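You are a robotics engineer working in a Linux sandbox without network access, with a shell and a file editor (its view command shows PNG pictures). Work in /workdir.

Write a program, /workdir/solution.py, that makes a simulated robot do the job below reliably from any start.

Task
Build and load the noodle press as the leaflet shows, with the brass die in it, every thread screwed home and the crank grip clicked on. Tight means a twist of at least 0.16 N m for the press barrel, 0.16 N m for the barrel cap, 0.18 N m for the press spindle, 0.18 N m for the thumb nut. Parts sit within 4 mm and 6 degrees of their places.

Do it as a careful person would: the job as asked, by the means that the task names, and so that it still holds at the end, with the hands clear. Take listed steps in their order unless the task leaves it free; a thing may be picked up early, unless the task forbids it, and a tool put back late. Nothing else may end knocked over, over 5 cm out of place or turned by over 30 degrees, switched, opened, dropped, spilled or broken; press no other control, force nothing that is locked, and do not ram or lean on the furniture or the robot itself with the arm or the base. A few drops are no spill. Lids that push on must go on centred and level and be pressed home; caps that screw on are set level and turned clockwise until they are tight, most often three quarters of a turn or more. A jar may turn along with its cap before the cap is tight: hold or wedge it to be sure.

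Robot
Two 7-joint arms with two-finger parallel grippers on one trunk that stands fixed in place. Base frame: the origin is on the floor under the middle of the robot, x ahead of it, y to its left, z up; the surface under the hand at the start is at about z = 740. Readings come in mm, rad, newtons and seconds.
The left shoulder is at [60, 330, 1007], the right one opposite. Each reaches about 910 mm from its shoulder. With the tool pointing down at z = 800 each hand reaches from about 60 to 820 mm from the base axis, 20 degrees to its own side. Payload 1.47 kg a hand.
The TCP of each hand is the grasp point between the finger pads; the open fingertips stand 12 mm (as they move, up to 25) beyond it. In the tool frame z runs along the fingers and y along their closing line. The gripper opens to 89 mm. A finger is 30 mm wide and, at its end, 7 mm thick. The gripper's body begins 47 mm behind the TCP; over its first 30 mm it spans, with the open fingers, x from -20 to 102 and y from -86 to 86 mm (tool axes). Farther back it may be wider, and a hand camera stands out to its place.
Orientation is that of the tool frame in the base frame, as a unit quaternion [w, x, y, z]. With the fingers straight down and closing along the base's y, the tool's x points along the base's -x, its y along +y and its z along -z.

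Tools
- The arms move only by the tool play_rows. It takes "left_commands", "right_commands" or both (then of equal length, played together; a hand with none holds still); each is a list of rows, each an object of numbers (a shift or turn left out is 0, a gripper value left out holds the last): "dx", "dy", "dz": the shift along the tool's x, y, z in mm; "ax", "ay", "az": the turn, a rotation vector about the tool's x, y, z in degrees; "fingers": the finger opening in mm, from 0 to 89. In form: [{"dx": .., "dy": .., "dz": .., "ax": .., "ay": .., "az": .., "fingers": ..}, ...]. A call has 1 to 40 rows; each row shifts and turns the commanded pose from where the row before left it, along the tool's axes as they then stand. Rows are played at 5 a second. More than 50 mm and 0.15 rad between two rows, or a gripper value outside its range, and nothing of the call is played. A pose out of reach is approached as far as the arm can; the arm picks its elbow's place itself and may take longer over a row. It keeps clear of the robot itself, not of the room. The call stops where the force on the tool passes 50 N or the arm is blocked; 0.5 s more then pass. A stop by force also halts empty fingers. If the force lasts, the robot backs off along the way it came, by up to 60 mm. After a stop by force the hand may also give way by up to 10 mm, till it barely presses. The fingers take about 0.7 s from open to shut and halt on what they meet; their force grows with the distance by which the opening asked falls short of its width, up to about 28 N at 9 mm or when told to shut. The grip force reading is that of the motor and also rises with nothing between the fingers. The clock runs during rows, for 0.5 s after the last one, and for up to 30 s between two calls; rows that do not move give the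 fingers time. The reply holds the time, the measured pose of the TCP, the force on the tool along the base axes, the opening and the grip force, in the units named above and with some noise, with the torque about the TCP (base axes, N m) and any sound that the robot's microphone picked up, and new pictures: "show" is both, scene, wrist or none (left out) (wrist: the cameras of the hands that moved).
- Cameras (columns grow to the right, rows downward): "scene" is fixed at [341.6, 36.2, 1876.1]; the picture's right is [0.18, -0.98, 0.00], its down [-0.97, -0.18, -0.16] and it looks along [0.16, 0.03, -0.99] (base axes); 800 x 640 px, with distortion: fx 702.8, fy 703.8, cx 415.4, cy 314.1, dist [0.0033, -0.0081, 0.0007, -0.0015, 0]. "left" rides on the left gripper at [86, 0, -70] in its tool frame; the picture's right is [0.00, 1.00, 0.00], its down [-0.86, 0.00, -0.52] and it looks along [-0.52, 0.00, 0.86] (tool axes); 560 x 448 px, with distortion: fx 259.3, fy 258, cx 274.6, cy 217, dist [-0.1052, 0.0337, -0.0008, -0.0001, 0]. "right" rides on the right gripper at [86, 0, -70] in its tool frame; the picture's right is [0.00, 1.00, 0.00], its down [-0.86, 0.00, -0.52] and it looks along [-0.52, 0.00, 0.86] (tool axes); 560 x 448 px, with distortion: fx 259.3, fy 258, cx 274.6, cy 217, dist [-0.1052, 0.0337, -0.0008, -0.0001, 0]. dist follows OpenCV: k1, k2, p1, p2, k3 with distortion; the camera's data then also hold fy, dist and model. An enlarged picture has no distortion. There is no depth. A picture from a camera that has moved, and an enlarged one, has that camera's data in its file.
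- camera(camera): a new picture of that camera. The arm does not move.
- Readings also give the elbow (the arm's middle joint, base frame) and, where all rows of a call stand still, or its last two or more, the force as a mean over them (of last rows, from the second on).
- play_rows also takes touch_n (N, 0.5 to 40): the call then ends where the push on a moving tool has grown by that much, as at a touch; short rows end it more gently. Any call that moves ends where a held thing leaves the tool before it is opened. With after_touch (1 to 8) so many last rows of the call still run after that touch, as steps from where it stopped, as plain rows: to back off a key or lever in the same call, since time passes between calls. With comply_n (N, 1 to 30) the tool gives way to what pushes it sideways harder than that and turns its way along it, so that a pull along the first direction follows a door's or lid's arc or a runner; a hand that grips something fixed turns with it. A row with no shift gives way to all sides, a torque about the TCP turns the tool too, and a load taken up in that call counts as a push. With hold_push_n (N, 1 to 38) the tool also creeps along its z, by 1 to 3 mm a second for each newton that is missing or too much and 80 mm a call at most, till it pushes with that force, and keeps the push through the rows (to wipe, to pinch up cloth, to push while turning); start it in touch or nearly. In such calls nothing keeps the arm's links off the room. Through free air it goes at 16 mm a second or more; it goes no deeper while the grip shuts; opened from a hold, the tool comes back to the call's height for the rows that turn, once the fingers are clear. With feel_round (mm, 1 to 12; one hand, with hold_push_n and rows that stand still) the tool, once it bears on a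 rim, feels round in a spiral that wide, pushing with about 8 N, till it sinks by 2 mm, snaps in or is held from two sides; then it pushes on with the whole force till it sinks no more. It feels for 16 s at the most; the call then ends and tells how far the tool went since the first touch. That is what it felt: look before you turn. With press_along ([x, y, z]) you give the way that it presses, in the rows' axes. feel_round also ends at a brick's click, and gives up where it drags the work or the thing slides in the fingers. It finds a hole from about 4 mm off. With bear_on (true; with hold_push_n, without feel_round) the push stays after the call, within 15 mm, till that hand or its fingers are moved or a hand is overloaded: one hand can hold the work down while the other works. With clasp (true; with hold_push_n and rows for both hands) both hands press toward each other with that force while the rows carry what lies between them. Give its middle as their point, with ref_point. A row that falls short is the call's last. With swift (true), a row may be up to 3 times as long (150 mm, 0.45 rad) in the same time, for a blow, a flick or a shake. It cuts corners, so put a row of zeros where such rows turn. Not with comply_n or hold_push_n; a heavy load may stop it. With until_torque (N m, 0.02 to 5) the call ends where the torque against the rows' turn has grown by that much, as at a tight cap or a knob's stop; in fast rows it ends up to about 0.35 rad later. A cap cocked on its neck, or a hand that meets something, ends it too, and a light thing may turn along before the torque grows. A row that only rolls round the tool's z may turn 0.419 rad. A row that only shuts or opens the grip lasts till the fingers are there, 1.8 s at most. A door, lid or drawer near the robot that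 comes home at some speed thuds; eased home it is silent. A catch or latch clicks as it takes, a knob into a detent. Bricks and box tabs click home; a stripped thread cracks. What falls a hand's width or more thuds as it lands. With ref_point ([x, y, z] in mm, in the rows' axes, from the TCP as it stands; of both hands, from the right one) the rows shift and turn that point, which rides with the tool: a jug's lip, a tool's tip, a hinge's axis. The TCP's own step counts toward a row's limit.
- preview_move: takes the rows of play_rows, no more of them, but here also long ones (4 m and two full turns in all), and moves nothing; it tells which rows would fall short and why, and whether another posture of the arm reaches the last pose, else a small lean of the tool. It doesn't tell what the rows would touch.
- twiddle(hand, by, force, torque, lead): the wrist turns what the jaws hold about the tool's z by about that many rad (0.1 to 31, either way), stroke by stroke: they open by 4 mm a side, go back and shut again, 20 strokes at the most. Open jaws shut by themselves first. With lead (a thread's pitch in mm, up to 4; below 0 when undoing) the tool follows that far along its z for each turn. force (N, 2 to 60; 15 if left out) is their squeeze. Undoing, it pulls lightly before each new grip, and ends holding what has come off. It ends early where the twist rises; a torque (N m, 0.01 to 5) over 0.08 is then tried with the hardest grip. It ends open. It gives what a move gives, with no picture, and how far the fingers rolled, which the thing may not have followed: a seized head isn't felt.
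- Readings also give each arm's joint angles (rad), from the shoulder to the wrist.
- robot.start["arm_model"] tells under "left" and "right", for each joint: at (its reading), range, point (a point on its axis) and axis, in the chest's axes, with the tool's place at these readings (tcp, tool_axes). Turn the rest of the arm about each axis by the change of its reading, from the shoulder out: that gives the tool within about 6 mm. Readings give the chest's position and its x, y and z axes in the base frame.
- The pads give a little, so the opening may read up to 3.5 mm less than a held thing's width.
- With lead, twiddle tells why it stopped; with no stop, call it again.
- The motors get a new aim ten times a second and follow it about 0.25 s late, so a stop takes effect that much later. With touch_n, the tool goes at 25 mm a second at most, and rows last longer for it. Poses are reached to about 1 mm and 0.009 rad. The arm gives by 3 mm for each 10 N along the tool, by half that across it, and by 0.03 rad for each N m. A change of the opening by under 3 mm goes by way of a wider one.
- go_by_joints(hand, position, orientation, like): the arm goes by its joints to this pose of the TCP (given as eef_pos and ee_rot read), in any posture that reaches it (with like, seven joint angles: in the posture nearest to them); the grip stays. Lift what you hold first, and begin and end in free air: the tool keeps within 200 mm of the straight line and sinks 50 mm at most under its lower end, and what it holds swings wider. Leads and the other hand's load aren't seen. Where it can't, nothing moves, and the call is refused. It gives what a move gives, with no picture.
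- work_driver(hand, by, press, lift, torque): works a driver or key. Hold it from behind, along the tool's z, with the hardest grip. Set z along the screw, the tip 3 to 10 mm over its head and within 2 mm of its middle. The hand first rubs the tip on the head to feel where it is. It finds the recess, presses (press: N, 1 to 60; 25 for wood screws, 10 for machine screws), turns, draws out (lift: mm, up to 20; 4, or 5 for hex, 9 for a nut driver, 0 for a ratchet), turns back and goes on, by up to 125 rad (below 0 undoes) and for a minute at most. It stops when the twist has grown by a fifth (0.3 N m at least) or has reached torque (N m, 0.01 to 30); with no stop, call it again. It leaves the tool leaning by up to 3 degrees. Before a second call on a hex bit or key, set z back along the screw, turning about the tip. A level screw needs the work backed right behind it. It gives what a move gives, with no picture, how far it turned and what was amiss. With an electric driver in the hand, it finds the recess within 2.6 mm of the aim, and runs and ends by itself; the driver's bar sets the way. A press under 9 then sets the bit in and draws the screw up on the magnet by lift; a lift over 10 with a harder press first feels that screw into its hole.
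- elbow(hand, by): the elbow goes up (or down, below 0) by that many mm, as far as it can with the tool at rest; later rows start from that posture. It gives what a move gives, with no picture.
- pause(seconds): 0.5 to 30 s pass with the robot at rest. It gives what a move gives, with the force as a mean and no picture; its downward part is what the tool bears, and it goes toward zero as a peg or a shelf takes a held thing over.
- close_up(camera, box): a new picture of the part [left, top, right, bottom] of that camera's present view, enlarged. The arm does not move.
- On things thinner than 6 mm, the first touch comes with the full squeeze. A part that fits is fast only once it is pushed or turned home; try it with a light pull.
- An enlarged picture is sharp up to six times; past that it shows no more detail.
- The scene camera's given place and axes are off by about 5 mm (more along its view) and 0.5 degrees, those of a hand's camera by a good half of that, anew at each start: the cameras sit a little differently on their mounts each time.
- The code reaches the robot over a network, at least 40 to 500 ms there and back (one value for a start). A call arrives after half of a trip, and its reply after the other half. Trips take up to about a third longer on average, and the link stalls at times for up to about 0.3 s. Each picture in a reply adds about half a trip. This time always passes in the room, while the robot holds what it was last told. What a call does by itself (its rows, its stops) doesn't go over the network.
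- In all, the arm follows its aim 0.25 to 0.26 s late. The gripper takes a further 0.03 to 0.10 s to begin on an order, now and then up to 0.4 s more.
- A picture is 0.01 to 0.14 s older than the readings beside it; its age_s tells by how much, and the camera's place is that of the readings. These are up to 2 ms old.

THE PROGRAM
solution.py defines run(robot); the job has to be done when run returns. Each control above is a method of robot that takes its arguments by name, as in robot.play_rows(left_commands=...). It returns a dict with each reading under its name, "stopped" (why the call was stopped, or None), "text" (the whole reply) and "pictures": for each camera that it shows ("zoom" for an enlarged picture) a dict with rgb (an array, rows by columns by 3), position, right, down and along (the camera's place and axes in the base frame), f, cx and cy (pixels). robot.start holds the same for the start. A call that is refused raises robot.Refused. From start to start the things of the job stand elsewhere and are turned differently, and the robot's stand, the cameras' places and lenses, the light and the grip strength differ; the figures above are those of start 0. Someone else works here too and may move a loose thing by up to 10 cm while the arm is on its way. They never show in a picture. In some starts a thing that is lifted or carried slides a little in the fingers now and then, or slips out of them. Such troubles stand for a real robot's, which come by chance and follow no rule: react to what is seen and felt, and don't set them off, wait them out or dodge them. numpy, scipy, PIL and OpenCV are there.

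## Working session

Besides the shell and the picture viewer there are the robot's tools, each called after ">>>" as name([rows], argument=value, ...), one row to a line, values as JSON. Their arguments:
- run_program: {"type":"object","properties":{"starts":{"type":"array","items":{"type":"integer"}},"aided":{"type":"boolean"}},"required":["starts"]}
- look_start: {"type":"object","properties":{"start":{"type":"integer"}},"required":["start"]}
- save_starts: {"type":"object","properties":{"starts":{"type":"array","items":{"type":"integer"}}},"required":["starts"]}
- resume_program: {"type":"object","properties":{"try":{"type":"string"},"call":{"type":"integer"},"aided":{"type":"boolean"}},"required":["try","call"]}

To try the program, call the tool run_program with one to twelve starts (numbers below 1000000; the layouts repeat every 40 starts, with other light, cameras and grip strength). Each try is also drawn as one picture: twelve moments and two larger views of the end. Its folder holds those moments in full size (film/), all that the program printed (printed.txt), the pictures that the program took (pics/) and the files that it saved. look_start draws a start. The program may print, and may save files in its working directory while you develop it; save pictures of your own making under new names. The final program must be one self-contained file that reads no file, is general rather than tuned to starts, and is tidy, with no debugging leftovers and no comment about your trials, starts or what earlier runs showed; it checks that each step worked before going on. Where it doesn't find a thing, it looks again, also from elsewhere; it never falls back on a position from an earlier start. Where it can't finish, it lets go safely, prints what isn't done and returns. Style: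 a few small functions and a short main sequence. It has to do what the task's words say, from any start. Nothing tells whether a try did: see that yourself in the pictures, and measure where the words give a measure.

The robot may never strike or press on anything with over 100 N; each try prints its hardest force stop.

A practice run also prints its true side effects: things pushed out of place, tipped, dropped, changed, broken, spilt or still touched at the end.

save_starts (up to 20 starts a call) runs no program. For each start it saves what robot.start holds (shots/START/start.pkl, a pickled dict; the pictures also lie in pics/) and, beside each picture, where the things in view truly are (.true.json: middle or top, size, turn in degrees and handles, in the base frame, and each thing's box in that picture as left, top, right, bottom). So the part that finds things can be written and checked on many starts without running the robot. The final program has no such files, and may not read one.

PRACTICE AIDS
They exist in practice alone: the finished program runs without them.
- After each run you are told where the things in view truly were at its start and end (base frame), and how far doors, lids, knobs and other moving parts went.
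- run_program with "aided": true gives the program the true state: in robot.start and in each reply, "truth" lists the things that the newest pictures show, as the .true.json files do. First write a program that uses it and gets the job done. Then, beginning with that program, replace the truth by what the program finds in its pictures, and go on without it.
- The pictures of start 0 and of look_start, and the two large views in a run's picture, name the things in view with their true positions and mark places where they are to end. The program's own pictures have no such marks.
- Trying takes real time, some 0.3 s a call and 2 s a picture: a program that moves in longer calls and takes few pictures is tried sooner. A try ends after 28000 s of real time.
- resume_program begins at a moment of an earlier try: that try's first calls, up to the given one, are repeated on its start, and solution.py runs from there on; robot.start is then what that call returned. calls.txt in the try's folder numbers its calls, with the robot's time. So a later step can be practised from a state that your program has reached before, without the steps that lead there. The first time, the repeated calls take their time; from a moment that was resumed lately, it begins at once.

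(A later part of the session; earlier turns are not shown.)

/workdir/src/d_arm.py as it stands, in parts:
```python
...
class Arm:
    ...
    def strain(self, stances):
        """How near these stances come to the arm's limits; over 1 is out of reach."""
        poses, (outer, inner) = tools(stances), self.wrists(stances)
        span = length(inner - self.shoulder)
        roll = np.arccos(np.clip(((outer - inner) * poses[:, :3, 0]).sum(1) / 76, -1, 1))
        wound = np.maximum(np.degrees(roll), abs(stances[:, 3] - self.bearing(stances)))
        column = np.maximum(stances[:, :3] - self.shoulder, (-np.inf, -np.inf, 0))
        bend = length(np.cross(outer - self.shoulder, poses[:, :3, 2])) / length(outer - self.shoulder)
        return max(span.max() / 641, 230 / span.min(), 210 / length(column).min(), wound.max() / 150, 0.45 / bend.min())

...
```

>>> run_program(starts=[41,43,57,45,46,44,48,49,51,53,56,58], aided=true)

```text
start 41: the program ran to its end; ended at 80 s after 31 calls; force stops 0; side effects: none; picture: runs/030_start41/film.png
truly, at the start (base frame, mm): catch bowl middle [371.0, 175.0, 763.0], turned -103.0 degrees; fine die middle [653.0, 138.0, 747.0], turned -89.0 degrees; slotted die middle [549.0, 338.0, 747.0], turned -172.0 degrees; coarse die middle [619.0, 251.0, 747.0], turned 90.0 degrees; rice dough middle [377.0, -244.0, 769.0], turned 168.0 degrees; press piston middle [803.0, -287.0, 755.0], turned 12.0 degrees; press crank middle [643.0, -295.0, 759.0], turned 87.0 degrees; press barrel middle [377.0, -43.0, 792.0], turned 158.0 degrees; barrel cap middle [375.0, -374.0, 754.0], turned -113.0 degrees; press spindle middle [661.0, -65.0, 799.0], turned -101.0 degrees; thumb nut middle [733.0, -177.0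, 747.0], turned 70.0 degrees; crank grip middle [644.0, -148.0, 791.0], turned -101.0 degrees; dough saucer middle [490.0, -280.0, 747.0], turned -90.0 degrees; spindle rack middle [652.0, -109.0, 761.0], turned -101.0 degrees
truly, at the end (base frame, mm): catch bowl middle [371.0, 175.0, 763.0], turned -103.0 degrees; fine die middle [653.0, 138.0, 747.0], turned -89.0 degrees; slotted die middle [549.0, 338.0, 747.0], turned -172.0 degrees; coarse die middle [619.0, 251.0, 747.0], turned 90.0 degrees; rice dough middle [377.0, -244.0, 769.0], turned 168.0 degrees; press piston middle [803.0, -287.0, 755.0], turned 12.0 degrees; press crank middle [643.0, -295.0, 759.0], turned 87.0 degrees; press barrel middle [377.0, -43.0, 792.0], turned 158.0 degrees; barrel cap middle [375.0, -374.0, 754.0], turned -113.0 degrees; press spindle middle [661.0, -65.0, 799.0], turned -101.0 degrees; thumb nut middle [733.0, -177.0, 747.0], turned 70.0 degrees; crank grip middle [644.0, -148.0, 791.0], turned -101.0 degrees; spindle rack middle [652.0, -109.0, 761.0], turned -101.0 degrees; dough saucer middle [490.0, -280.0, 747.0], turned -90.0 degrees; leaflet middle [912.0, 198.0, 873.0], turned -86.0 degrees
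Trouble('the left arm has no free way') t79 r231 events 6 BAD die[ 138  188 -105]t0 barrel[-138    7 -106]t0 cap[-140 -324 -198]t0 (6) crank yaw 87.0

start 43: the program ran to its end; ended at 120 s after 36 calls; force stops 0; side effects: none; picture: runs/030_start43/film.png
truly, at the start (base frame, mm): catch bowl middle [413.0, 246.0, 763.0], turned 161.0 degrees; fine die middle [640.0, -2.0, 747.0], turned -60.0 degrees; slotted die middle [542.0, 298.0, 747.0], turned 37.0 degrees; coarse die middle [537.0, 147.0, 747.0], turned -52.0 degrees; rice dough middle [379.0, -95.0, 769.0], turned -126.0 degrees; press piston middle [324.0, -363.0, 755.0], turned 97.0 degrees; press crank middle [801.0, -360.0, 759.0], turned -50.0 degrees; press barrel middle [358.0, 94.0, 792.0], turned -3.0 degrees; barrel cap middle [678.0, -507.0, 754.0], turned 107.0 degrees; press spindle middle [667.0, -172.0, 799.0], turned -111.0 degrees; thumb nut middle [740.0, -144.0, 747.0], turned 171.0 degrees; crank grip middle [636.0, -251.0, 791.0], turned -111.0 degrees; dough saucer middle [490.0, -330.0, 747.0], turned -90.0 degrees; spindle rack middle [651.0, -214.0, 761.0], turned -111.0 degrees
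truly, at the end (base frame, mm): catch bowl middle [413.0, 246.0, 763.0], turned 161.0 degrees; fine die middle [640.0, -2.0, 747.0], turned -60.0 degrees; slotted die middle [542.0, 298.0, 747.0], turned 37.0 degrees; coarse die middle [537.0, 147.0, 747.0], turned -52.0 degrees; rice dough middle [379.0, -95.0, 769.0], turned -126.0 degrees; press piston middle [324.0, -363.0, 755.0], turned 97.0 degrees; press crank middle [801.0, -360.0, 759.0], turned -50.0 degrees; press barrel middle [358.0, 94.0, 792.0], turned -3.0 degrees; barrel cap middle [678.0, -507.0, 754.0], turned 107.0 degrees; press spindle middle [667.0, -172.0, 799.0], turned -111.0 degrees; thumb nut middle [740.0, -144.0, 747.0], turned 171.0 degrees; crank grip middle [636.0, -251.0, 791.0], turned -111.0 degrees; spindle rack middle [651.0, -214.0, 761.0], turned -111.0 degrees; dough saucer middle [490.0, -330.0, 747.0], turned -90.0 degrees; leaflet middle [828.0, 258.0, 873.0], turned -88.0 degrees
Trouble('the left arm has no free way') t119 r335 events 6 BAD die[ 125   98 -105]t0 barrel[-157  194 -106]t0 cap[ 163 -407 -198]t0 (6) crank yaw -50.0

start 57: the program ran to its end; ended at 76 s after 31 calls; force stops 0; side effects: none; picture: runs/030_start57/film.png
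truly, at the start (base frame, mm): catch bowl middle [595.0, 289.0, 763.0], turned 92.0 degrees; fine die middle [715.0, 25.0, 747.0], turned 5.0 degrees; slotted die middle [562.0, 477.0, 747.0], turned -131.0 degrees; coarse die middle [754.0, 297.0, 747.0], turned 9.0 degrees; rice dough middle [624.0, 73.0, 769.0], turned 9.0 degrees; press piston middle [770.0, -217.0, 755.0], turned 135.0 degrees; press crank middle [613.0, -271.0, 759.0], turned -79.0 degrees; press barrel middle [332.0, 55.0, 792.0], turned 151.0 degrees; barrel cap middle [352.0, -54.0, 754.0], turned -167.0 degrees; press spindle middle [618.0, -33.0, 799.0], turned -84.0 degrees; thumb nut middle [819.0, -100.0, 747.0], turned 63.0 degrees; crank grip middle [627.0, -118.0, 791.0], turned -84.0 degrees; dough saucer middle [490.0, -180.0, 747.0], turned -90.0 degrees; spindle rack middle [623.0, -78.0, 761.0], turned -84.0 degrees
truly, at the end (base frame, mm): catch bowl middle [595.0, 289.0, 763.0], turned 92.0 degrees; fine die middle [715.0, 25.0, 747.0], turned 5.0 degrees; slotted die middle [562.0, 477.0, 747.0], turned -131.0 degrees; coarse die middle [754.0, 297.0, 747.0], turned 9.0 degrees; rice dough middle [624.0, 73.0, 769.0], turned 9.0 degrees; press piston middle [770.0, -217.0, 755.0], turned 135.0 degrees; press crank middle [613.0, -271.0, 759.0], turned -79.0 degrees; press barrel middle [332.0, 55.0, 792.0], turned 151.0 degrees; barrel cap middle [352.0, -54.0, 754.0], turned -167.0 degrees; press spindle middle [618.0, -33.0, 799.0], turned -84.0 degrees; thumb nut middle [819.0, -100.0, 747.0], turned 63.0 degrees; crank grip middle [627.0, -118.0, 791.0], turned -84.0 degrees; spindle rack middle [623.0, -78.0, 761.0], turned -84.0 degrees; dough saucer middle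 [490.0, -180.0, 747.0], turned -90.0 degrees; leaflet middle [924.0, 269.0, 873.0], turned -88.0 degrees
Trouble('the left arm has no free way') t76 r217 events 6 BAD die[ 200  -25 -105]t0 barrel[-183    5 -106]t0 cap[-163 -104 -198]t0 (6) crank yaw -79.0

start 45: the program ran to its end; ended at 85 s after 31 calls; force stops 0; side effects: none; picture: runs/030_start45/film.png
truly, at the start (base frame, mm): catch bowl middle [517.0, 178.0, 763.0], turned 106.0 degrees; fine die middle [681.0, 73.0, 747.0], turned -98.0 degrees; slotted die middle [502.0, 291.0, 747.0], turned 89.0 degrees; coarse die middle [639.0, 162.0, 747.0], turned -145.0 degrees; rice dough middle [325.0, -332.0, 769.0], turned -43.0 degrees; press piston middle [461.0, -440.0, 755.0], turned -90.0 degrees; press crank middle [673.0, -35.0, 759.0], turned 158.0 degrees; press barrel middle [574.0, 391.0, 792.0], turned -173.0 degrees; barrel cap middle [594.0, -284.0, 754.0], turned -101.0 degrees; press spindle middle [701.0, -121.0, 799.0], turned -82.0 degrees; thumb nut middle [795.0, -48.0, 747.0], turned -10.0 degrees; crank grip middle [712.0, -205.0, 791.0], turned -82.0 degrees; dough saucer middle [490.0, -280.0, 747.0], turned -90.0 degrees
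truly, at the end (base frame, mm): catch bowl middle [517.0, 178.0, 763.0], turned 106.0 degrees; fine die middle [681.0, 73.0, 747.0], turned -98.0 degrees; slotted die middle [502.0, 291.0, 747.0], turned 89.0 degrees; coarse die middle [639.0, 162.0, 747.0], turned -145.0 degrees; rice dough middle [325.0, -332.0, 769.0], turned -43.0 degrees; press piston middle [461.0, -440.0, 755.0], turned -90.0 degrees; press crank middle [673.0, -35.0, 759.0], turned 158.0 degrees; press barrel middle [574.0, 391.0, 792.0], turned -173.0 degrees; barrel cap middle [594.0, -284.0, 754.0], turned -101.0 degrees; press spindle middle [701.0, -121.0, 799.0], turned -82.0 degrees; thumb nut middle [795.0, -48.0, 747.0], turned -10.0 degrees; crank grip middle [712.0, -205.0, 791.0], turned -82.0 degrees; spindle rack middle [707.0, -166.0, 761.0], turned -82.0 degrees; dough saucer middle [490.0, -280.0, 747.0], turned -90.0 degrees; leaflet middle [892.0, 229.0, 873.0], turned -92.0 degrees
Trouble('the left arm has no free way') t84 r229 events 6 BAD die[ 166  123 -105]t0 barrel[  59  441 -106]t0 cap[  79 -234 -198]t0 (4) crank yaw 158.0

start 46: the program ran to its end; ended at 83 s after 32 calls; force stops 0; side effects: none; picture: runs/030_start46/film.png
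truly, at the start (base frame, mm): catch bowl middle [353.0, -5.0, 763.0], turned -77.0 degrees; fine die middle [443.0, 244.0, 747.0], turned 149.0 degrees; slotted die middle [617.0, 225.0, 747.0], turned 73.0 degrees; coarse die middle [645.0, 114.0, 747.0], turned -126.0 degrees; rice dough middle [306.0, -166.0, 769.0], turned 113.0 degrees; press piston middle [638.0, -400.0, 755.0], turned -3.0 degrees; press crank middle [532.0, -476.0, 759.0], turned 92.0 degrees; press barrel middle [665.0, -143.0, 792.0], turned -14.0 degrees; barrel cap middle [785.0, -121.0, 754.0], turned -104.0 degrees; press spindle middle [620.0, -240.0, 799.0], turned -66.0 degrees; thumb nut middle [819.0, -284.0, 747.0], turned 18.0 degrees; crank grip middle [655.0, -318.0, 791.0], turned -66.0 degrees; dough saucer middle [490.0, -330.0, 747.0], turned -90.0 degrees; spindle rack middle [638.0, -281.0, 761.0], turned -66.0 degrees
truly, at the end (base frame, mm): catch bowl middle [353.0, -5.0, 763.0], turned -77.0 degrees; fine die middle [443.0, 244.0, 747.0], turned 149.0 degrees; slotted die middle [617.0, 225.0, 747.0], turned 73.0 degrees; coarse die middle [645.0, 114.0, 747.0], turned -126.0 degrees; rice dough middle [306.0, -166.0, 769.0], turned 113.0 degrees; press piston middle [638.0, -400.0, 755.0], turned -3.0 degrees; press crank middle [532.0, -476.0, 759.0], turned 92.0 degrees; press barrel middle [665.0, -143.0, 792.0], turned -14.0 degrees; barrel cap middle [785.0, -121.0, 754.0], turned -104.0 degrees; press spindle middle [620.0, -240.0, 799.0], turned -66.0 degrees; thumb nut middle [819.0, -284.0, 747.0], turned 18.0 degrees; crank grip middle [655.0, -318.0, 791.0], turned -66.0 degrees; spindle rack middle [638.0, -281.0, 761.0], turned -66.0 degrees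; dough saucer middle [490.0, -330.0, 747.0], turned -90.0 degrees
Trouble('the left arm has no free way') t81 r244 events 6 BAD die[ -71  344 -105]t0 barrel[ 151  -43 -106]t0 cap[ 271  -21 -198]t0 (4) crank yaw 92.0

start 44: the program ran to its end; ended at 79 s after 31 calls; force stops 0; side effects: none; picture: runs/030_start44/film.png
truly, at the start (base frame, mm): catch bowl middle [388.0, 207.0, 763.0], turned -14.0 degrees; fine die middle [682.0, 288.0, 747.0], turned -52.0 degrees; slotted die middle [544.0, 390.0, 747.0], turned 78.0 degrees; coarse die middle [595.0, 233.0, 747.0], turned -98.0 degrees; rice dough middle [676.0, 102.0, 769.0], turned 151.0 degrees; press piston middle [643.0, -258.0, 755.0], turned -128.0 degrees; press crank middle [365.0, -352.0, 759.0], turned -76.0 degrees; press barrel middle [559.0, 484.0, 792.0], turned 15.0 degrees; barrel cap middle [563.0, -417.0, 754.0], turned -16.0 degrees; press spindle middle [720.0, -6.0, 799.0], turned -110.0 degrees; thumb nut middle [581.0, -178.0, 747.0], turned 156.0 degrees; crank grip middle [691.0, -86.0, 791.0], turned -110.0 degrees; dough saucer middle [490.0, -180.0, 747.0], turned -90.0 degrees
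truly, at the end (base frame, mm): catch bowl middle [388.0, 207.0, 763.0], turned -14.0 degrees; fine die middle [682.0, 288.0, 747.0], turned -52.0 degrees; slotted die middle [544.0, 390.0, 747.0], turned 78.0 degrees; coarse die middle [595.0, 233.0, 747.0], turned -98.0 degrees; rice dough middle [676.0, 102.0, 769.0], turned 151.0 degrees; press piston middle [643.0, -258.0, 755.0], turned -128.0 degrees; press crank middle [365.0, -352.0, 759.0], turned -76.0 degrees; press barrel middle [559.0, 484.0, 792.0], turned 15.0 degrees; barrel cap middle [563.0, -417.0, 754.0], turned -16.0 degrees; press spindle middle [720.0, -6.0, 799.0], turned -110.0 degrees; thumb nut middle [581.0, -178.0, 747.0], turned 156.0 degrees; crank grip middle [691.0, -86.0, 791.0], turned -110.0 degrees; spindle rack middle [705.0, -49.0, 761.0], turned -110.0 degrees; dough saucer middle [490.0, -180.0, 747.0], turned -90.0 degrees; leaflet middle [908.0, 319.0, 873.0], turned -88.0 degrees
Trouble('the left arm has no free way') t78 r221 events 6 BAD die[ 30 225 -15]t0 die[ 80 298 -15]t0 bowl[-127  157  -20]t0 (12) crank yaw -76.0

start 48: the program ran to its end; ended at 82 s after 32 calls; force stops 0; side effects: none; picture: runs/030_start48/film.png
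truly, at the start (base frame, mm): catch bowl middle [400.0, 144.0, 763.0], turned 37.0 degrees; fine die middle [637.0, -37.0, 747.0], turned -84.0 degrees; slotted die middle [616.0, 75.0, 747.0], turned -135.0 degrees; coarse die middle [619.0, 244.0, 747.0], turned 27.0 degrees; rice dough middle [640.0, -354.0, 769.0], turned 173.0 degrees; press piston middle [490.0, -427.0, 755.0], turned 84.0 degrees; press crank middle [380.0, -147.0, 759.0], turned 150.0 degrees; press barrel middle [734.0, 149.0, 792.0], turned -10.0 degrees; barrel cap middle [723.0, -11.0, 754.0], turned 175.0 degrees; press spindle middle [654.0, -117.0, 799.0], turned -85.0 degrees; thumb nut middle [598.0, -469.0, 747.0], turned -28.0 degrees; crank grip middle [661.0, -202.0, 791.0], turned -85.0 degrees; dough saucer middle [490.0, -280.0, 747.0], turned -90.0 degrees; spindle rack middle [658.0, -162.0, 761.0], turned -85.0 degrees
truly, at the end (base frame, mm): catch bowl middle [400.0, 144.0, 763.0], turned 37.0 degrees; fine die middle [637.0, -37.0, 747.0], turned -84.0 degrees; slotted die middle [616.0, 75.0, 747.0], turned -135.0 degrees; coarse die middle [619.0, 244.0, 747.0], turned 27.0 degrees; rice dough middle [640.0, -354.0, 769.0], turned 173.0 degrees; press piston middle [490.0, -427.0, 755.0], turned 84.0 degrees; press crank middle [380.0, -147.0, 759.0], turned 150.0 degrees; press barrel middle [734.0, 149.0, 792.0], turned -10.0 degrees; barrel cap middle [723.0, -11.0, 754.0], turned 175.0 degrees; press spindle middle [654.0, -117.0, 799.0], turned -85.0 degrees; thumb nut middle [598.0, -469.0, 747.0], turned -28.0 degrees; crank grip middle [661.0, -202.0, 791.0], turned -85.0 degrees; spindle rack middle [658.0, -162.0, 761.0], turned -85.0 degrees;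 dough saucer middle [490.0, -280.0, 747.0], turned -90.0 degrees; leaflet middle [904.0, 165.0, 873.0], turned -95.0 degrees
Trouble('the left arm has no free way') t81 r206 events 6 BAD die[101  10 -15]t0 die[105 409 -15]t0 bowl[-114  194  -20]t0 (12) crank yaw 150.0

start 49: the program ran to its end; ended at 75 s after 32 calls; force stops 0; side effects: none; picture: runs/030_start49/film.png
truly, at the start (base frame, mm): catch bowl middle [562.0, 488.0, 763.0], turned -138.0 degrees; fine die middle [734.0, 225.0, 747.0], turned -80.0 degrees; slotted die middle [286.0, 152.0, 747.0], turned 107.0 degrees; coarse die middle [679.0, 360.0, 747.0], turned 119.0 degrees; rice dough middle [852.0, -254.0, 769.0], turned 130.0 degrees; press piston middle [289.0, -59.0, 755.0], turned -1.0 degrees; press crank middle [689.0, -10.0, 759.0], turned 144.0 degrees; press barrel middle [511.0, 298.0, 792.0], turned -11.0 degrees; barrel cap middle [582.0, -344.0, 754.0], turned 59.0 degrees; press spindle middle [615.0, -142.0, 799.0], turned -82.0 degrees; thumb nut middle [783.0, -163.0, 747.0], turned 55.0 degrees; crank grip middle [626.0, -227.0, 791.0], turned -82.0 degrees; dough saucer middle [490.0, -230.0, 747.0], turned -90.0 degrees; spindle rack middle [621.0, -187.0, 761.0], turned -82.0 degrees
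truly, at the end (base frame, mm): catch bowl middle [562.0, 488.0, 763.0], turned -138.0 degrees; fine die middle [734.0, 225.0, 747.0], turned -80.0 degrees; slotted die middle [286.0, 152.0, 747.0], turned 107.0 degrees; coarse die middle [679.0, 360.0, 747.0], turned 119.0 degrees; rice dough middle [852.0, -254.0, 769.0], turned 130.0 degrees; press piston middle [289.0, -59.0, 755.0], turned -1.0 degrees; press crank middle [689.0, -10.0, 759.0], turned 144.0 degrees; press barrel middle [511.0, 298.0, 792.0], turned -11.0 degrees; barrel cap middle [582.0, -344.0, 754.0], turned 59.0 degrees; press spindle middle [615.0, -142.0, 799.0], turned -82.0 degrees; thumb nut middle [783.0, -163.0, 747.0], turned 55.0 degrees; crank grip middle [626.0, -227.0, 791.0], turned -82.0 degrees; spindle rack middle [621.0, -187.0, 761.0], turned -82.0 degrees; dough saucer middle [490.0, -230.0, 747.0], turned -90.0 degrees
Trouble('the left arm has no free way') t74 r213 events 6 BAD die[-229   37  -15]t0 die[165 475 -15]t0 bowl[ 47 488 -20]t0 (12) crank yaw 144.0

start 51: the program ran to its end; ended at 109 s after 21 calls; force stops 0; side effects: none; picture: runs/030_start51/film.png
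truly, at the start (base frame, mm): catch bowl middle [548.0, 215.0, 763.0], turned -89.0 degrees; fine die middle [736.0, 93.0, 747.0], turned 179.0 degrees; slotted die middle [767.0, 172.0, 747.0], turned -178.0 degrees; coarse die middle [665.0, 408.0, 747.0], turned -149.0 degrees; rice dough middle [447.0, 34.0, 769.0], turned -146.0 degrees; press piston middle [477.0, -359.0, 755.0], turned 29.0 degrees; press crank middle [324.0, -142.0, 759.0], turned -126.0 degrees; press barrel middle [477.0, 376.0, 792.0], turned -98.0 degrees; barrel cap middle [673.0, -194.0, 754.0], turned 180.0 degrees; press spindle middle [702.0, -1.0, 799.0], turned -61.0 degrees; thumb nut middle [857.0, -152.0, 747.0], turned 125.0 degrees; crank grip middle [743.0, -75.0, 791.0], turned -61.0 degrees; dough saucer middle [540.0, -230.0, 747.0], turned -90.0 degrees
truly, at the end (base frame, mm): catch bowl middle [548.0, 215.0, 763.0], turned -89.0 degrees; fine die middle [736.0, 93.0, 747.0], turned 179.0 degrees; slotted die middle [767.0, 172.0, 747.0], turned -178.0 degrees; coarse die middle [665.0, 408.0, 747.0], turned -149.0 degrees; rice dough middle [447.0, 34.0, 769.0], turned -146.0 degrees; press piston middle [477.0, -359.0, 755.0], turned 29.0 degrees; press crank middle [324.0, -142.0, 759.0], turned -126.0 degrees; press barrel middle [477.0, 376.0, 792.0], turned -98.0 degrees; barrel cap middle [673.0, -194.0, 754.0], turned 180.0 degrees; press spindle middle [702.0, -1.0, 799.0], turned -61.0 degrees; thumb nut middle [857.0, -152.0, 747.0], turned 125.0 degrees; crank grip middle [743.0, -75.0, 791.0], turned -61.0 degrees
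Trouble('the left arm has no free way') t108 r329 events 6 BAD die[202  61 -15]t0 die[100 527 -15]t0 bowl[-17 219 -20]t0 (12) crank yaw -126.0

start 53: the program ran to its end; ended at 85 s after 32 calls; force stops 0; side effects: none; picture: runs/030_start53/film.png
truly, at the start (base frame, mm): catch bowl middle [526.0, 176.0, 763.0], turned -95.0 degrees; fine die middle [635.0, -11.0, 747.0], turned 67.0 degrees; slotted die middle [382.0, 13.0, 747.0], turned -98.0 degrees; coarse die middle [334.0, 154.0, 747.0], turned -94.0 degrees; rice dough middle [438.0, -500.0, 769.0], turned -141.0 degrees; press piston middle [671.0, -346.0, 755.0], turned -60.0 degrees; press crank middle [753.0, -145.0, 759.0], turned 176.0 degrees; press barrel middle [666.0, 169.0, 792.0], turned 142.0 degrees; barrel cap middle [409.0, -113.0, 754.0], turned 139.0 degrees; press spindle middle [658.0, -128.0, 799.0], turned -109.0 degrees; thumb nut middle [543.0, -392.0, 747.0], turned -52.0 degrees; crank grip middle [631.0, -208.0, 791.0], turned -109.0 degrees; dough saucer middle [490.0, -280.0, 747.0], turned -90.0 degrees; spindle rack middle [644.0, -170.0, 761.0], turned -109.0 degrees
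truly, at the end (base frame, mm): catch bowl middle [526.0, 176.0, 763.0], turned -95.0 degrees; fine die middle [635.0, -11.0, 747.0], turned 67.0 degrees; slotted die middle [382.0, 13.0, 747.0], turned -98.0 degrees; coarse die middle [334.0, 154.0, 747.0], turned -94.0 degrees; rice dough middle [438.0, -500.0, 769.0], turned -141.0 degrees; press piston middle [671.0, -346.0, 755.0], turned -60.0 degrees; press crank middle [753.0, -145.0, 759.0], turned 176.0 degrees; press barrel middle [666.0, 169.0, 792.0], turned 142.0 degrees; barrel cap middle [409.0, -113.0, 754.0], turned 139.0 degrees; press spindle middle [658.0, -128.0, 799.0], turned -109.0 degrees; thumb nut middle [543.0, -392.0, 747.0], turned -52.0 degrees; crank grip middle [631.0, -208.0, 791.0], turned -109.0 degrees; spindle rack middle [644.0, -170.0, 761.0], turned -109.0 degrees; leaflet middle [865.0, 132.0, 873.0], turned -95.0 degrees; dough saucer middle [490.0, -280.0, 747.0], turned -90.0 degrees
Trouble('the left arm has no free way') t84 r214 events 6 BAD die[-133  -51  -15]t0 die[-180  320  -15]t0 bowl[ 12 227 -20]t0 (12) crank yaw 176.0

start 56: the program ran to its end; ended at 78 s after 32 calls; force stops 0; side effects: none; picture: runs/030_start56/film.png
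truly, at the start (base frame, mm): catch bowl middle [388.0, 137.0, 763.0], turned -19.0 degrees; fine die middle [611.0, 86.0, 747.0], turned -175.0 degrees; slotted die middle [615.0, 407.0, 747.0], turned 76.0 degrees; coarse die middle [450.0, 255.0, 747.0], turned -15.0 degrees; rice dough middle [689.0, 10.0, 769.0], turned -1.0 degrees; press piston middle [648.0, -258.0, 755.0], turned -49.0 degrees; press crank middle [762.0, -294.0, 759.0], turned 13.0 degrees; press barrel middle [793.0, -46.0, 792.0], turned 105.0 degrees; barrel cap middle [361.0, -56.0, 754.0], turned 176.0 degrees; press spindle middle [666.0, -61.0, 799.0], turned -88.0 degrees; thumb nut middle [762.0, -177.0, 747.0], turned 49.0 degrees; crank grip middle [669.0, -146.0, 791.0], turned -88.0 degrees; dough saucer middle [490.0, -230.0, 747.0], turned -90.0 degrees; spindle rack middle [667.0, -106.0, 761.0], turned -88.0 degrees
truly, at the end (base frame, mm): catch bowl middle [388.0, 137.0, 763.0], turned -19.0 degrees; fine die middle [611.0, 86.0, 747.0], turned -175.0 degrees; slotted die middle [615.0, 407.0, 747.0], turned 76.0 degrees; coarse die middle [450.0, 255.0, 747.0], turned -15.0 degrees; rice dough middle [689.0, 10.0, 769.0], turned -1.0 degrees; press piston middle [648.0, -258.0, 755.0], turned -49.0 degrees; press crank middle [762.0, -294.0, 759.0], turned 13.0 degrees; press barrel middle [793.0, -46.0, 792.0], turned 105.0 degrees; barrel cap middle [361.0, -56.0, 754.0], turned 176.0 degrees; press spindle middle [666.0, -61.0, 799.0], turned -88.0 degrees; thumb nut middle [762.0, -177.0, 747.0], turned 49.0 degrees; crank grip middle [669.0, -146.0, 791.0], turned -88.0 degrees; spindle rack middle [667.0, -106.0, 761.0], turned -88.0 degrees; dough saucer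 middle [490.0, -230.0, 747.0], turned -90.0 degrees; leaflet middle [819.0, 288.0, 873.0], turned -79.0 degrees
Trouble('the left arm has no free way') t77 r236 events 6 BAD die[100 292 -15]t0 die[-65 370 -15]t0 bowl[-127  137  -20]t0 (12) crank yaw 13.0

start 58: the program ran to its end; ended at 75 s after 32 calls; force stops 0; side effects: none; picture: runs/030_start58/film.png
truly, at the start (base frame, mm): catch bowl middle [405.0, 115.0, 763.0], turned 120.0 degrees; fine die middle [686.0, 65.0, 747.0], turned -70.0 degrees; slotted die middle [728.0, 290.0, 747.0], turned -103.0 degrees; coarse die middle [603.0, 198.0, 747.0], turned -33.0 degrees; rice dough middle [647.0, -303.0, 769.0], turned 119.0 degrees; press piston middle [396.0, -302.0, 755.0], turned -169.0 degrees; press crank middle [883.0, -289.0, 759.0], turned 114.0 degrees; press barrel middle [787.0, 114.0, 792.0], turned 56.0 degrees; barrel cap middle [534.0, -497.0, 754.0], turned -93.0 degrees; press spindle middle [699.0, -122.0, 799.0], turned -92.0 degrees; thumb nut middle [712.0, -9.0, 747.0], turned 37.0 degrees; crank grip middle [696.0, -207.0, 791.0], turned -92.0 degrees; dough saucer middle [540.0, -280.0, 747.0], turned -90.0 degrees; spindle rack middle [698.0, -167.0, 761.0], turned -92.0 degrees
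truly, at the end (base frame, mm): catch bowl middle [405.0, 115.0, 763.0], turned 120.0 degrees; fine die middle [686.0, 65.0, 747.0], turned -70.0 degrees; slotted die middle [728.0, 290.0, 747.0], turned -103.0 degrees; coarse die middle [603.0, 198.0, 747.0], turned -33.0 degrees; rice dough middle [647.0, -303.0, 769.0], turned 119.0 degrees; press piston middle [396.0, -302.0, 755.0], turned -169.0 degrees; press crank middle [883.0, -289.0, 759.0], turned 114.0 degrees; press barrel middle [787.0, 114.0, 792.0], turned 56.0 degrees; barrel cap middle [534.0, -497.0, 754.0], turned -93.0 degrees; press spindle middle [699.0, -122.0, 799.0], turned -92.0 degrees; thumb nut middle [712.0, -9.0, 747.0], turned 37.0 degrees; crank grip middle [696.0, -207.0, 791.0], turned -92.0 degrees; spindle rack middle [698.0, -167.0, 761.0], turned -92.0 degrees; dough saucer middle [540.0, -280.0, 747.0], turned -90.0 degrees
Trouble('the left arm has no free way') t74 r218 events 6 BAD die[164 226 -15]t0 die[ 39 364 -15]t0 bowl[-159  166  -20]t0 (12) crank yaw 114.0
```

```bash
cd /workdir; pkill -f tplan.py; sed -i 's|0.45 / bend.min()|0.4 / bend.min()|' src/d_arm.py; bash dev/build.sh dev/shim.py dev/x5.py; cd dev; export OMP_NUM_THREADS=1; (python tplan.py "range(0,10)" > /tmp/p0 2>&1 &) ; timeout 560 python tplan.py "range(10,20)" > /tmp/p1 2>&1; sleep 10; cat /tmp/p0 /tmp/p1 | cut -c1-420
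```

```text
0 [515.  50.] 33 die l15/21+24|die l-15/22+25|bowl r0/33+35|die l0/13+14|barr l0/14+15|doug l0/14+16|pist r0/13+15|cap r45/34+34|spin l0/16+17|cran r0/14+24|nut l15/24+22|grip r15/22+25
1 [515. -50.] 43 die l15/19+24|die l-15/19+31|barr l0/14+14 ->[520. 240.] w53.5|bowl l0/33+35|die l0/13+14|barr l0/14+15|doug r0/13+16|pist r15/21+21|cap r0/15+16|spin r0/16+17|cran r0/17+21|nut r0/16+16|grip r15/22+25
2 [565. 100.] 34 die l0/13+27|die l0/14+25|bowl r0/33+35|die l15/21+21|nut l30/29+25 ->[375.   0.] w29|barr l0/14+15|doug r15/20+22|pist l0/17+15|cap l0/14+16|spin l15/23+23|cran r30/30+34|nut l0/14+18|grip r15/20+26
3 [ 515. -100.] 48 die l0/13+27|die r0/15+27|doug l0/14+14 ->[520. 150.] w44.5|bowl l0/34+35|die r0/14+14|barr r0/14+15|doug r0/15+16|pist r-15/20+21|cap r0/14+16|spin r0/14+17|cran r15/23+30|nut r30/34+29|grip r0/18+17
4 [515.  50.] 39 die l15/20+24|die l-15/22+25|bowl r0/33+35|die l0/13+14|barr l0/14+15|doug l0/14+16|pist r0/14+15|cap r0/14+16|spin r15/22+23|cran l0/18+21|nut r0/13+19|grip r0/16+18
5 [515. -50.] 43 die l15/20+24|die r15/22+24|bowl l0/33+35|die l0/15+14|cran r0/14+14 ->[310.   0.] w8|barr l0/14+15|doug l15/20+22|pist r0/13+15|cap r0/14+16|spin r0/17+17|cran r0/16+21|nut r45/34+34|grip r0/15+17
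6 [ 515. -100.] 35 die l0/13+27|die r15/21+25|bowl l0/33+35|die l0/13+14|barr r0/14+15|doug l0/14+18|pist r0/14+15|cap r15/22+22|spin r0/15+17|cran r0/16+21|nut r15/22+23|grip r0/14+17
7 [515.   0.] 39 die l15/19+24|die l0/16+25|bowl l0/34+35|die r15/23+21|barr l0/14+15|doug r0/13+16|pist r0/13+15|cap r0/16+16|spin r0/14+18|cran r15/21+27|nut l15/26+23|grip r0/14+17
8 [515. -50.] 46 die l15/21+24|die l-15/20+31|bowl l0/33+35|die r0/16+14|barr l0/17+15|doug r0/14+16|pist r0/13+15|cap l15/22+22|spin r0/14+17|cran r0/18+21|nut r0/13+16|grip r0/14+17
10 [515. -50.] 43 die l-15/19+26|die l15/19+32|doug l0/14+14 ->[ 340. -210.] w44.5|bowl l0/33+35|die r30/26+26|barr l0/14+15|doug l0/14+16|pist r0/13+15|cap r0/14+16|spin r0/14+17|cran r0/20+21|nut l0/17+19|grip r0/14+17
11 [565.   0.] 38 die l15/20+24|die l0/13+27|doug r0/14+14 ->[375. 180.] w44.5|bowl l0/35+35|die l15/20+20|barr l0/14+15|doug r0/14+17|pist r0/13+16|cap r0/14+16|spin r15/21+23|cran r0/15+25|nut r30/28+29|grip r15/24+25
12 [565.   0.] 33 die l15/19+24|die l0/13+27|bowl r0/35+35|die l0/14+14|barr l30/29+27|doug r0/13+17|pist r15/21+21|cap r0/17+16|spin r0/18+20|cran r15/25+29|nut r0/14+20|grip r0/17+19
13 [515. -50.] 41 die l15/19+24|die r15/19+24|bowl l0/33+35|die r0/14+14|cran r0/16+14 ->[310.   0.] w8|barr l0/14+15|doug r0/14+16|pist r0/13+15|cap l0/17+16|spin r0/14+17|cran r0/14+21|nut r0/14+16|grip r0/14+17
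14 [515. -50.] 44 die l15/19+24|die r15/19+24|bowl l0/33+35|die l0/17+14|cran r30/28+27 ->[310.   0.] w8|barr r15/21+21|doug r0/14+16|pist r0/13+15|cap r0/15+16|spin r0/14+17|cran r0/16+23|nut r0/14+16|grip r0/14+17
15 [565.   0.] 35 die l0/14+27|die l0/14+27|bowl l0/33+35|die l0/42+14|cran r15/22+20 ->[375.  90.] w8|barr l0/14+15|doug r30/28+28|pist r0/13+16|cap r0/14+16|spin r0/16+20|cran l0/14+25|nut r0/13+20|grip r0/14+19
16 [515.   0.] 35 die l0/13+27|die l0/13+25|bowl r0/33+35|die l0/17+15|barr r30/27+27|doug l0/18+16|pist r0/14+15|cap r0/14+16|spin r0/16+18|cran r0/16+25|nut r15/20+23|grip r0/14+17
17 [515.  50.] 48 die l15/19+24|die l15/19+26|barr l0/14+14 ->[ 280. -180.] w53.5|bowl l0/33+35|die l15/20+20|barr l0/14+15|doug l0/14+16|pist r15/20+21|cap r0/14+16|spin l0/16+17|cran r0/17+24|nut r30/27+29|grip r0/14+18
18 [565. -50.] 45 die l15/19+24|die r15/22+24|bowl l0/33+35|die l0/15+15|cran r30/29+26 ->[375.   0.] w8|barr l15/23+21|doug r0/14+16|pist r0/13+15|cap r0/14+16|spin r0/17+19|cran r0/16+24|nut l15/22+23|grip r0/14+18
19 [ 565. -100.] 54 die l0/18+27|die r0/18+27|bowl l0/33+35|die l0/16+16|cran r30/28+27 ->[375.   0.] w8|barr l0/14+19|doug r0/14+16|pist r0/14+15|cap r30/27+28|spin r0/15+18|cran r0/16+23|nut r15/22+23|grip r0/14+17
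```

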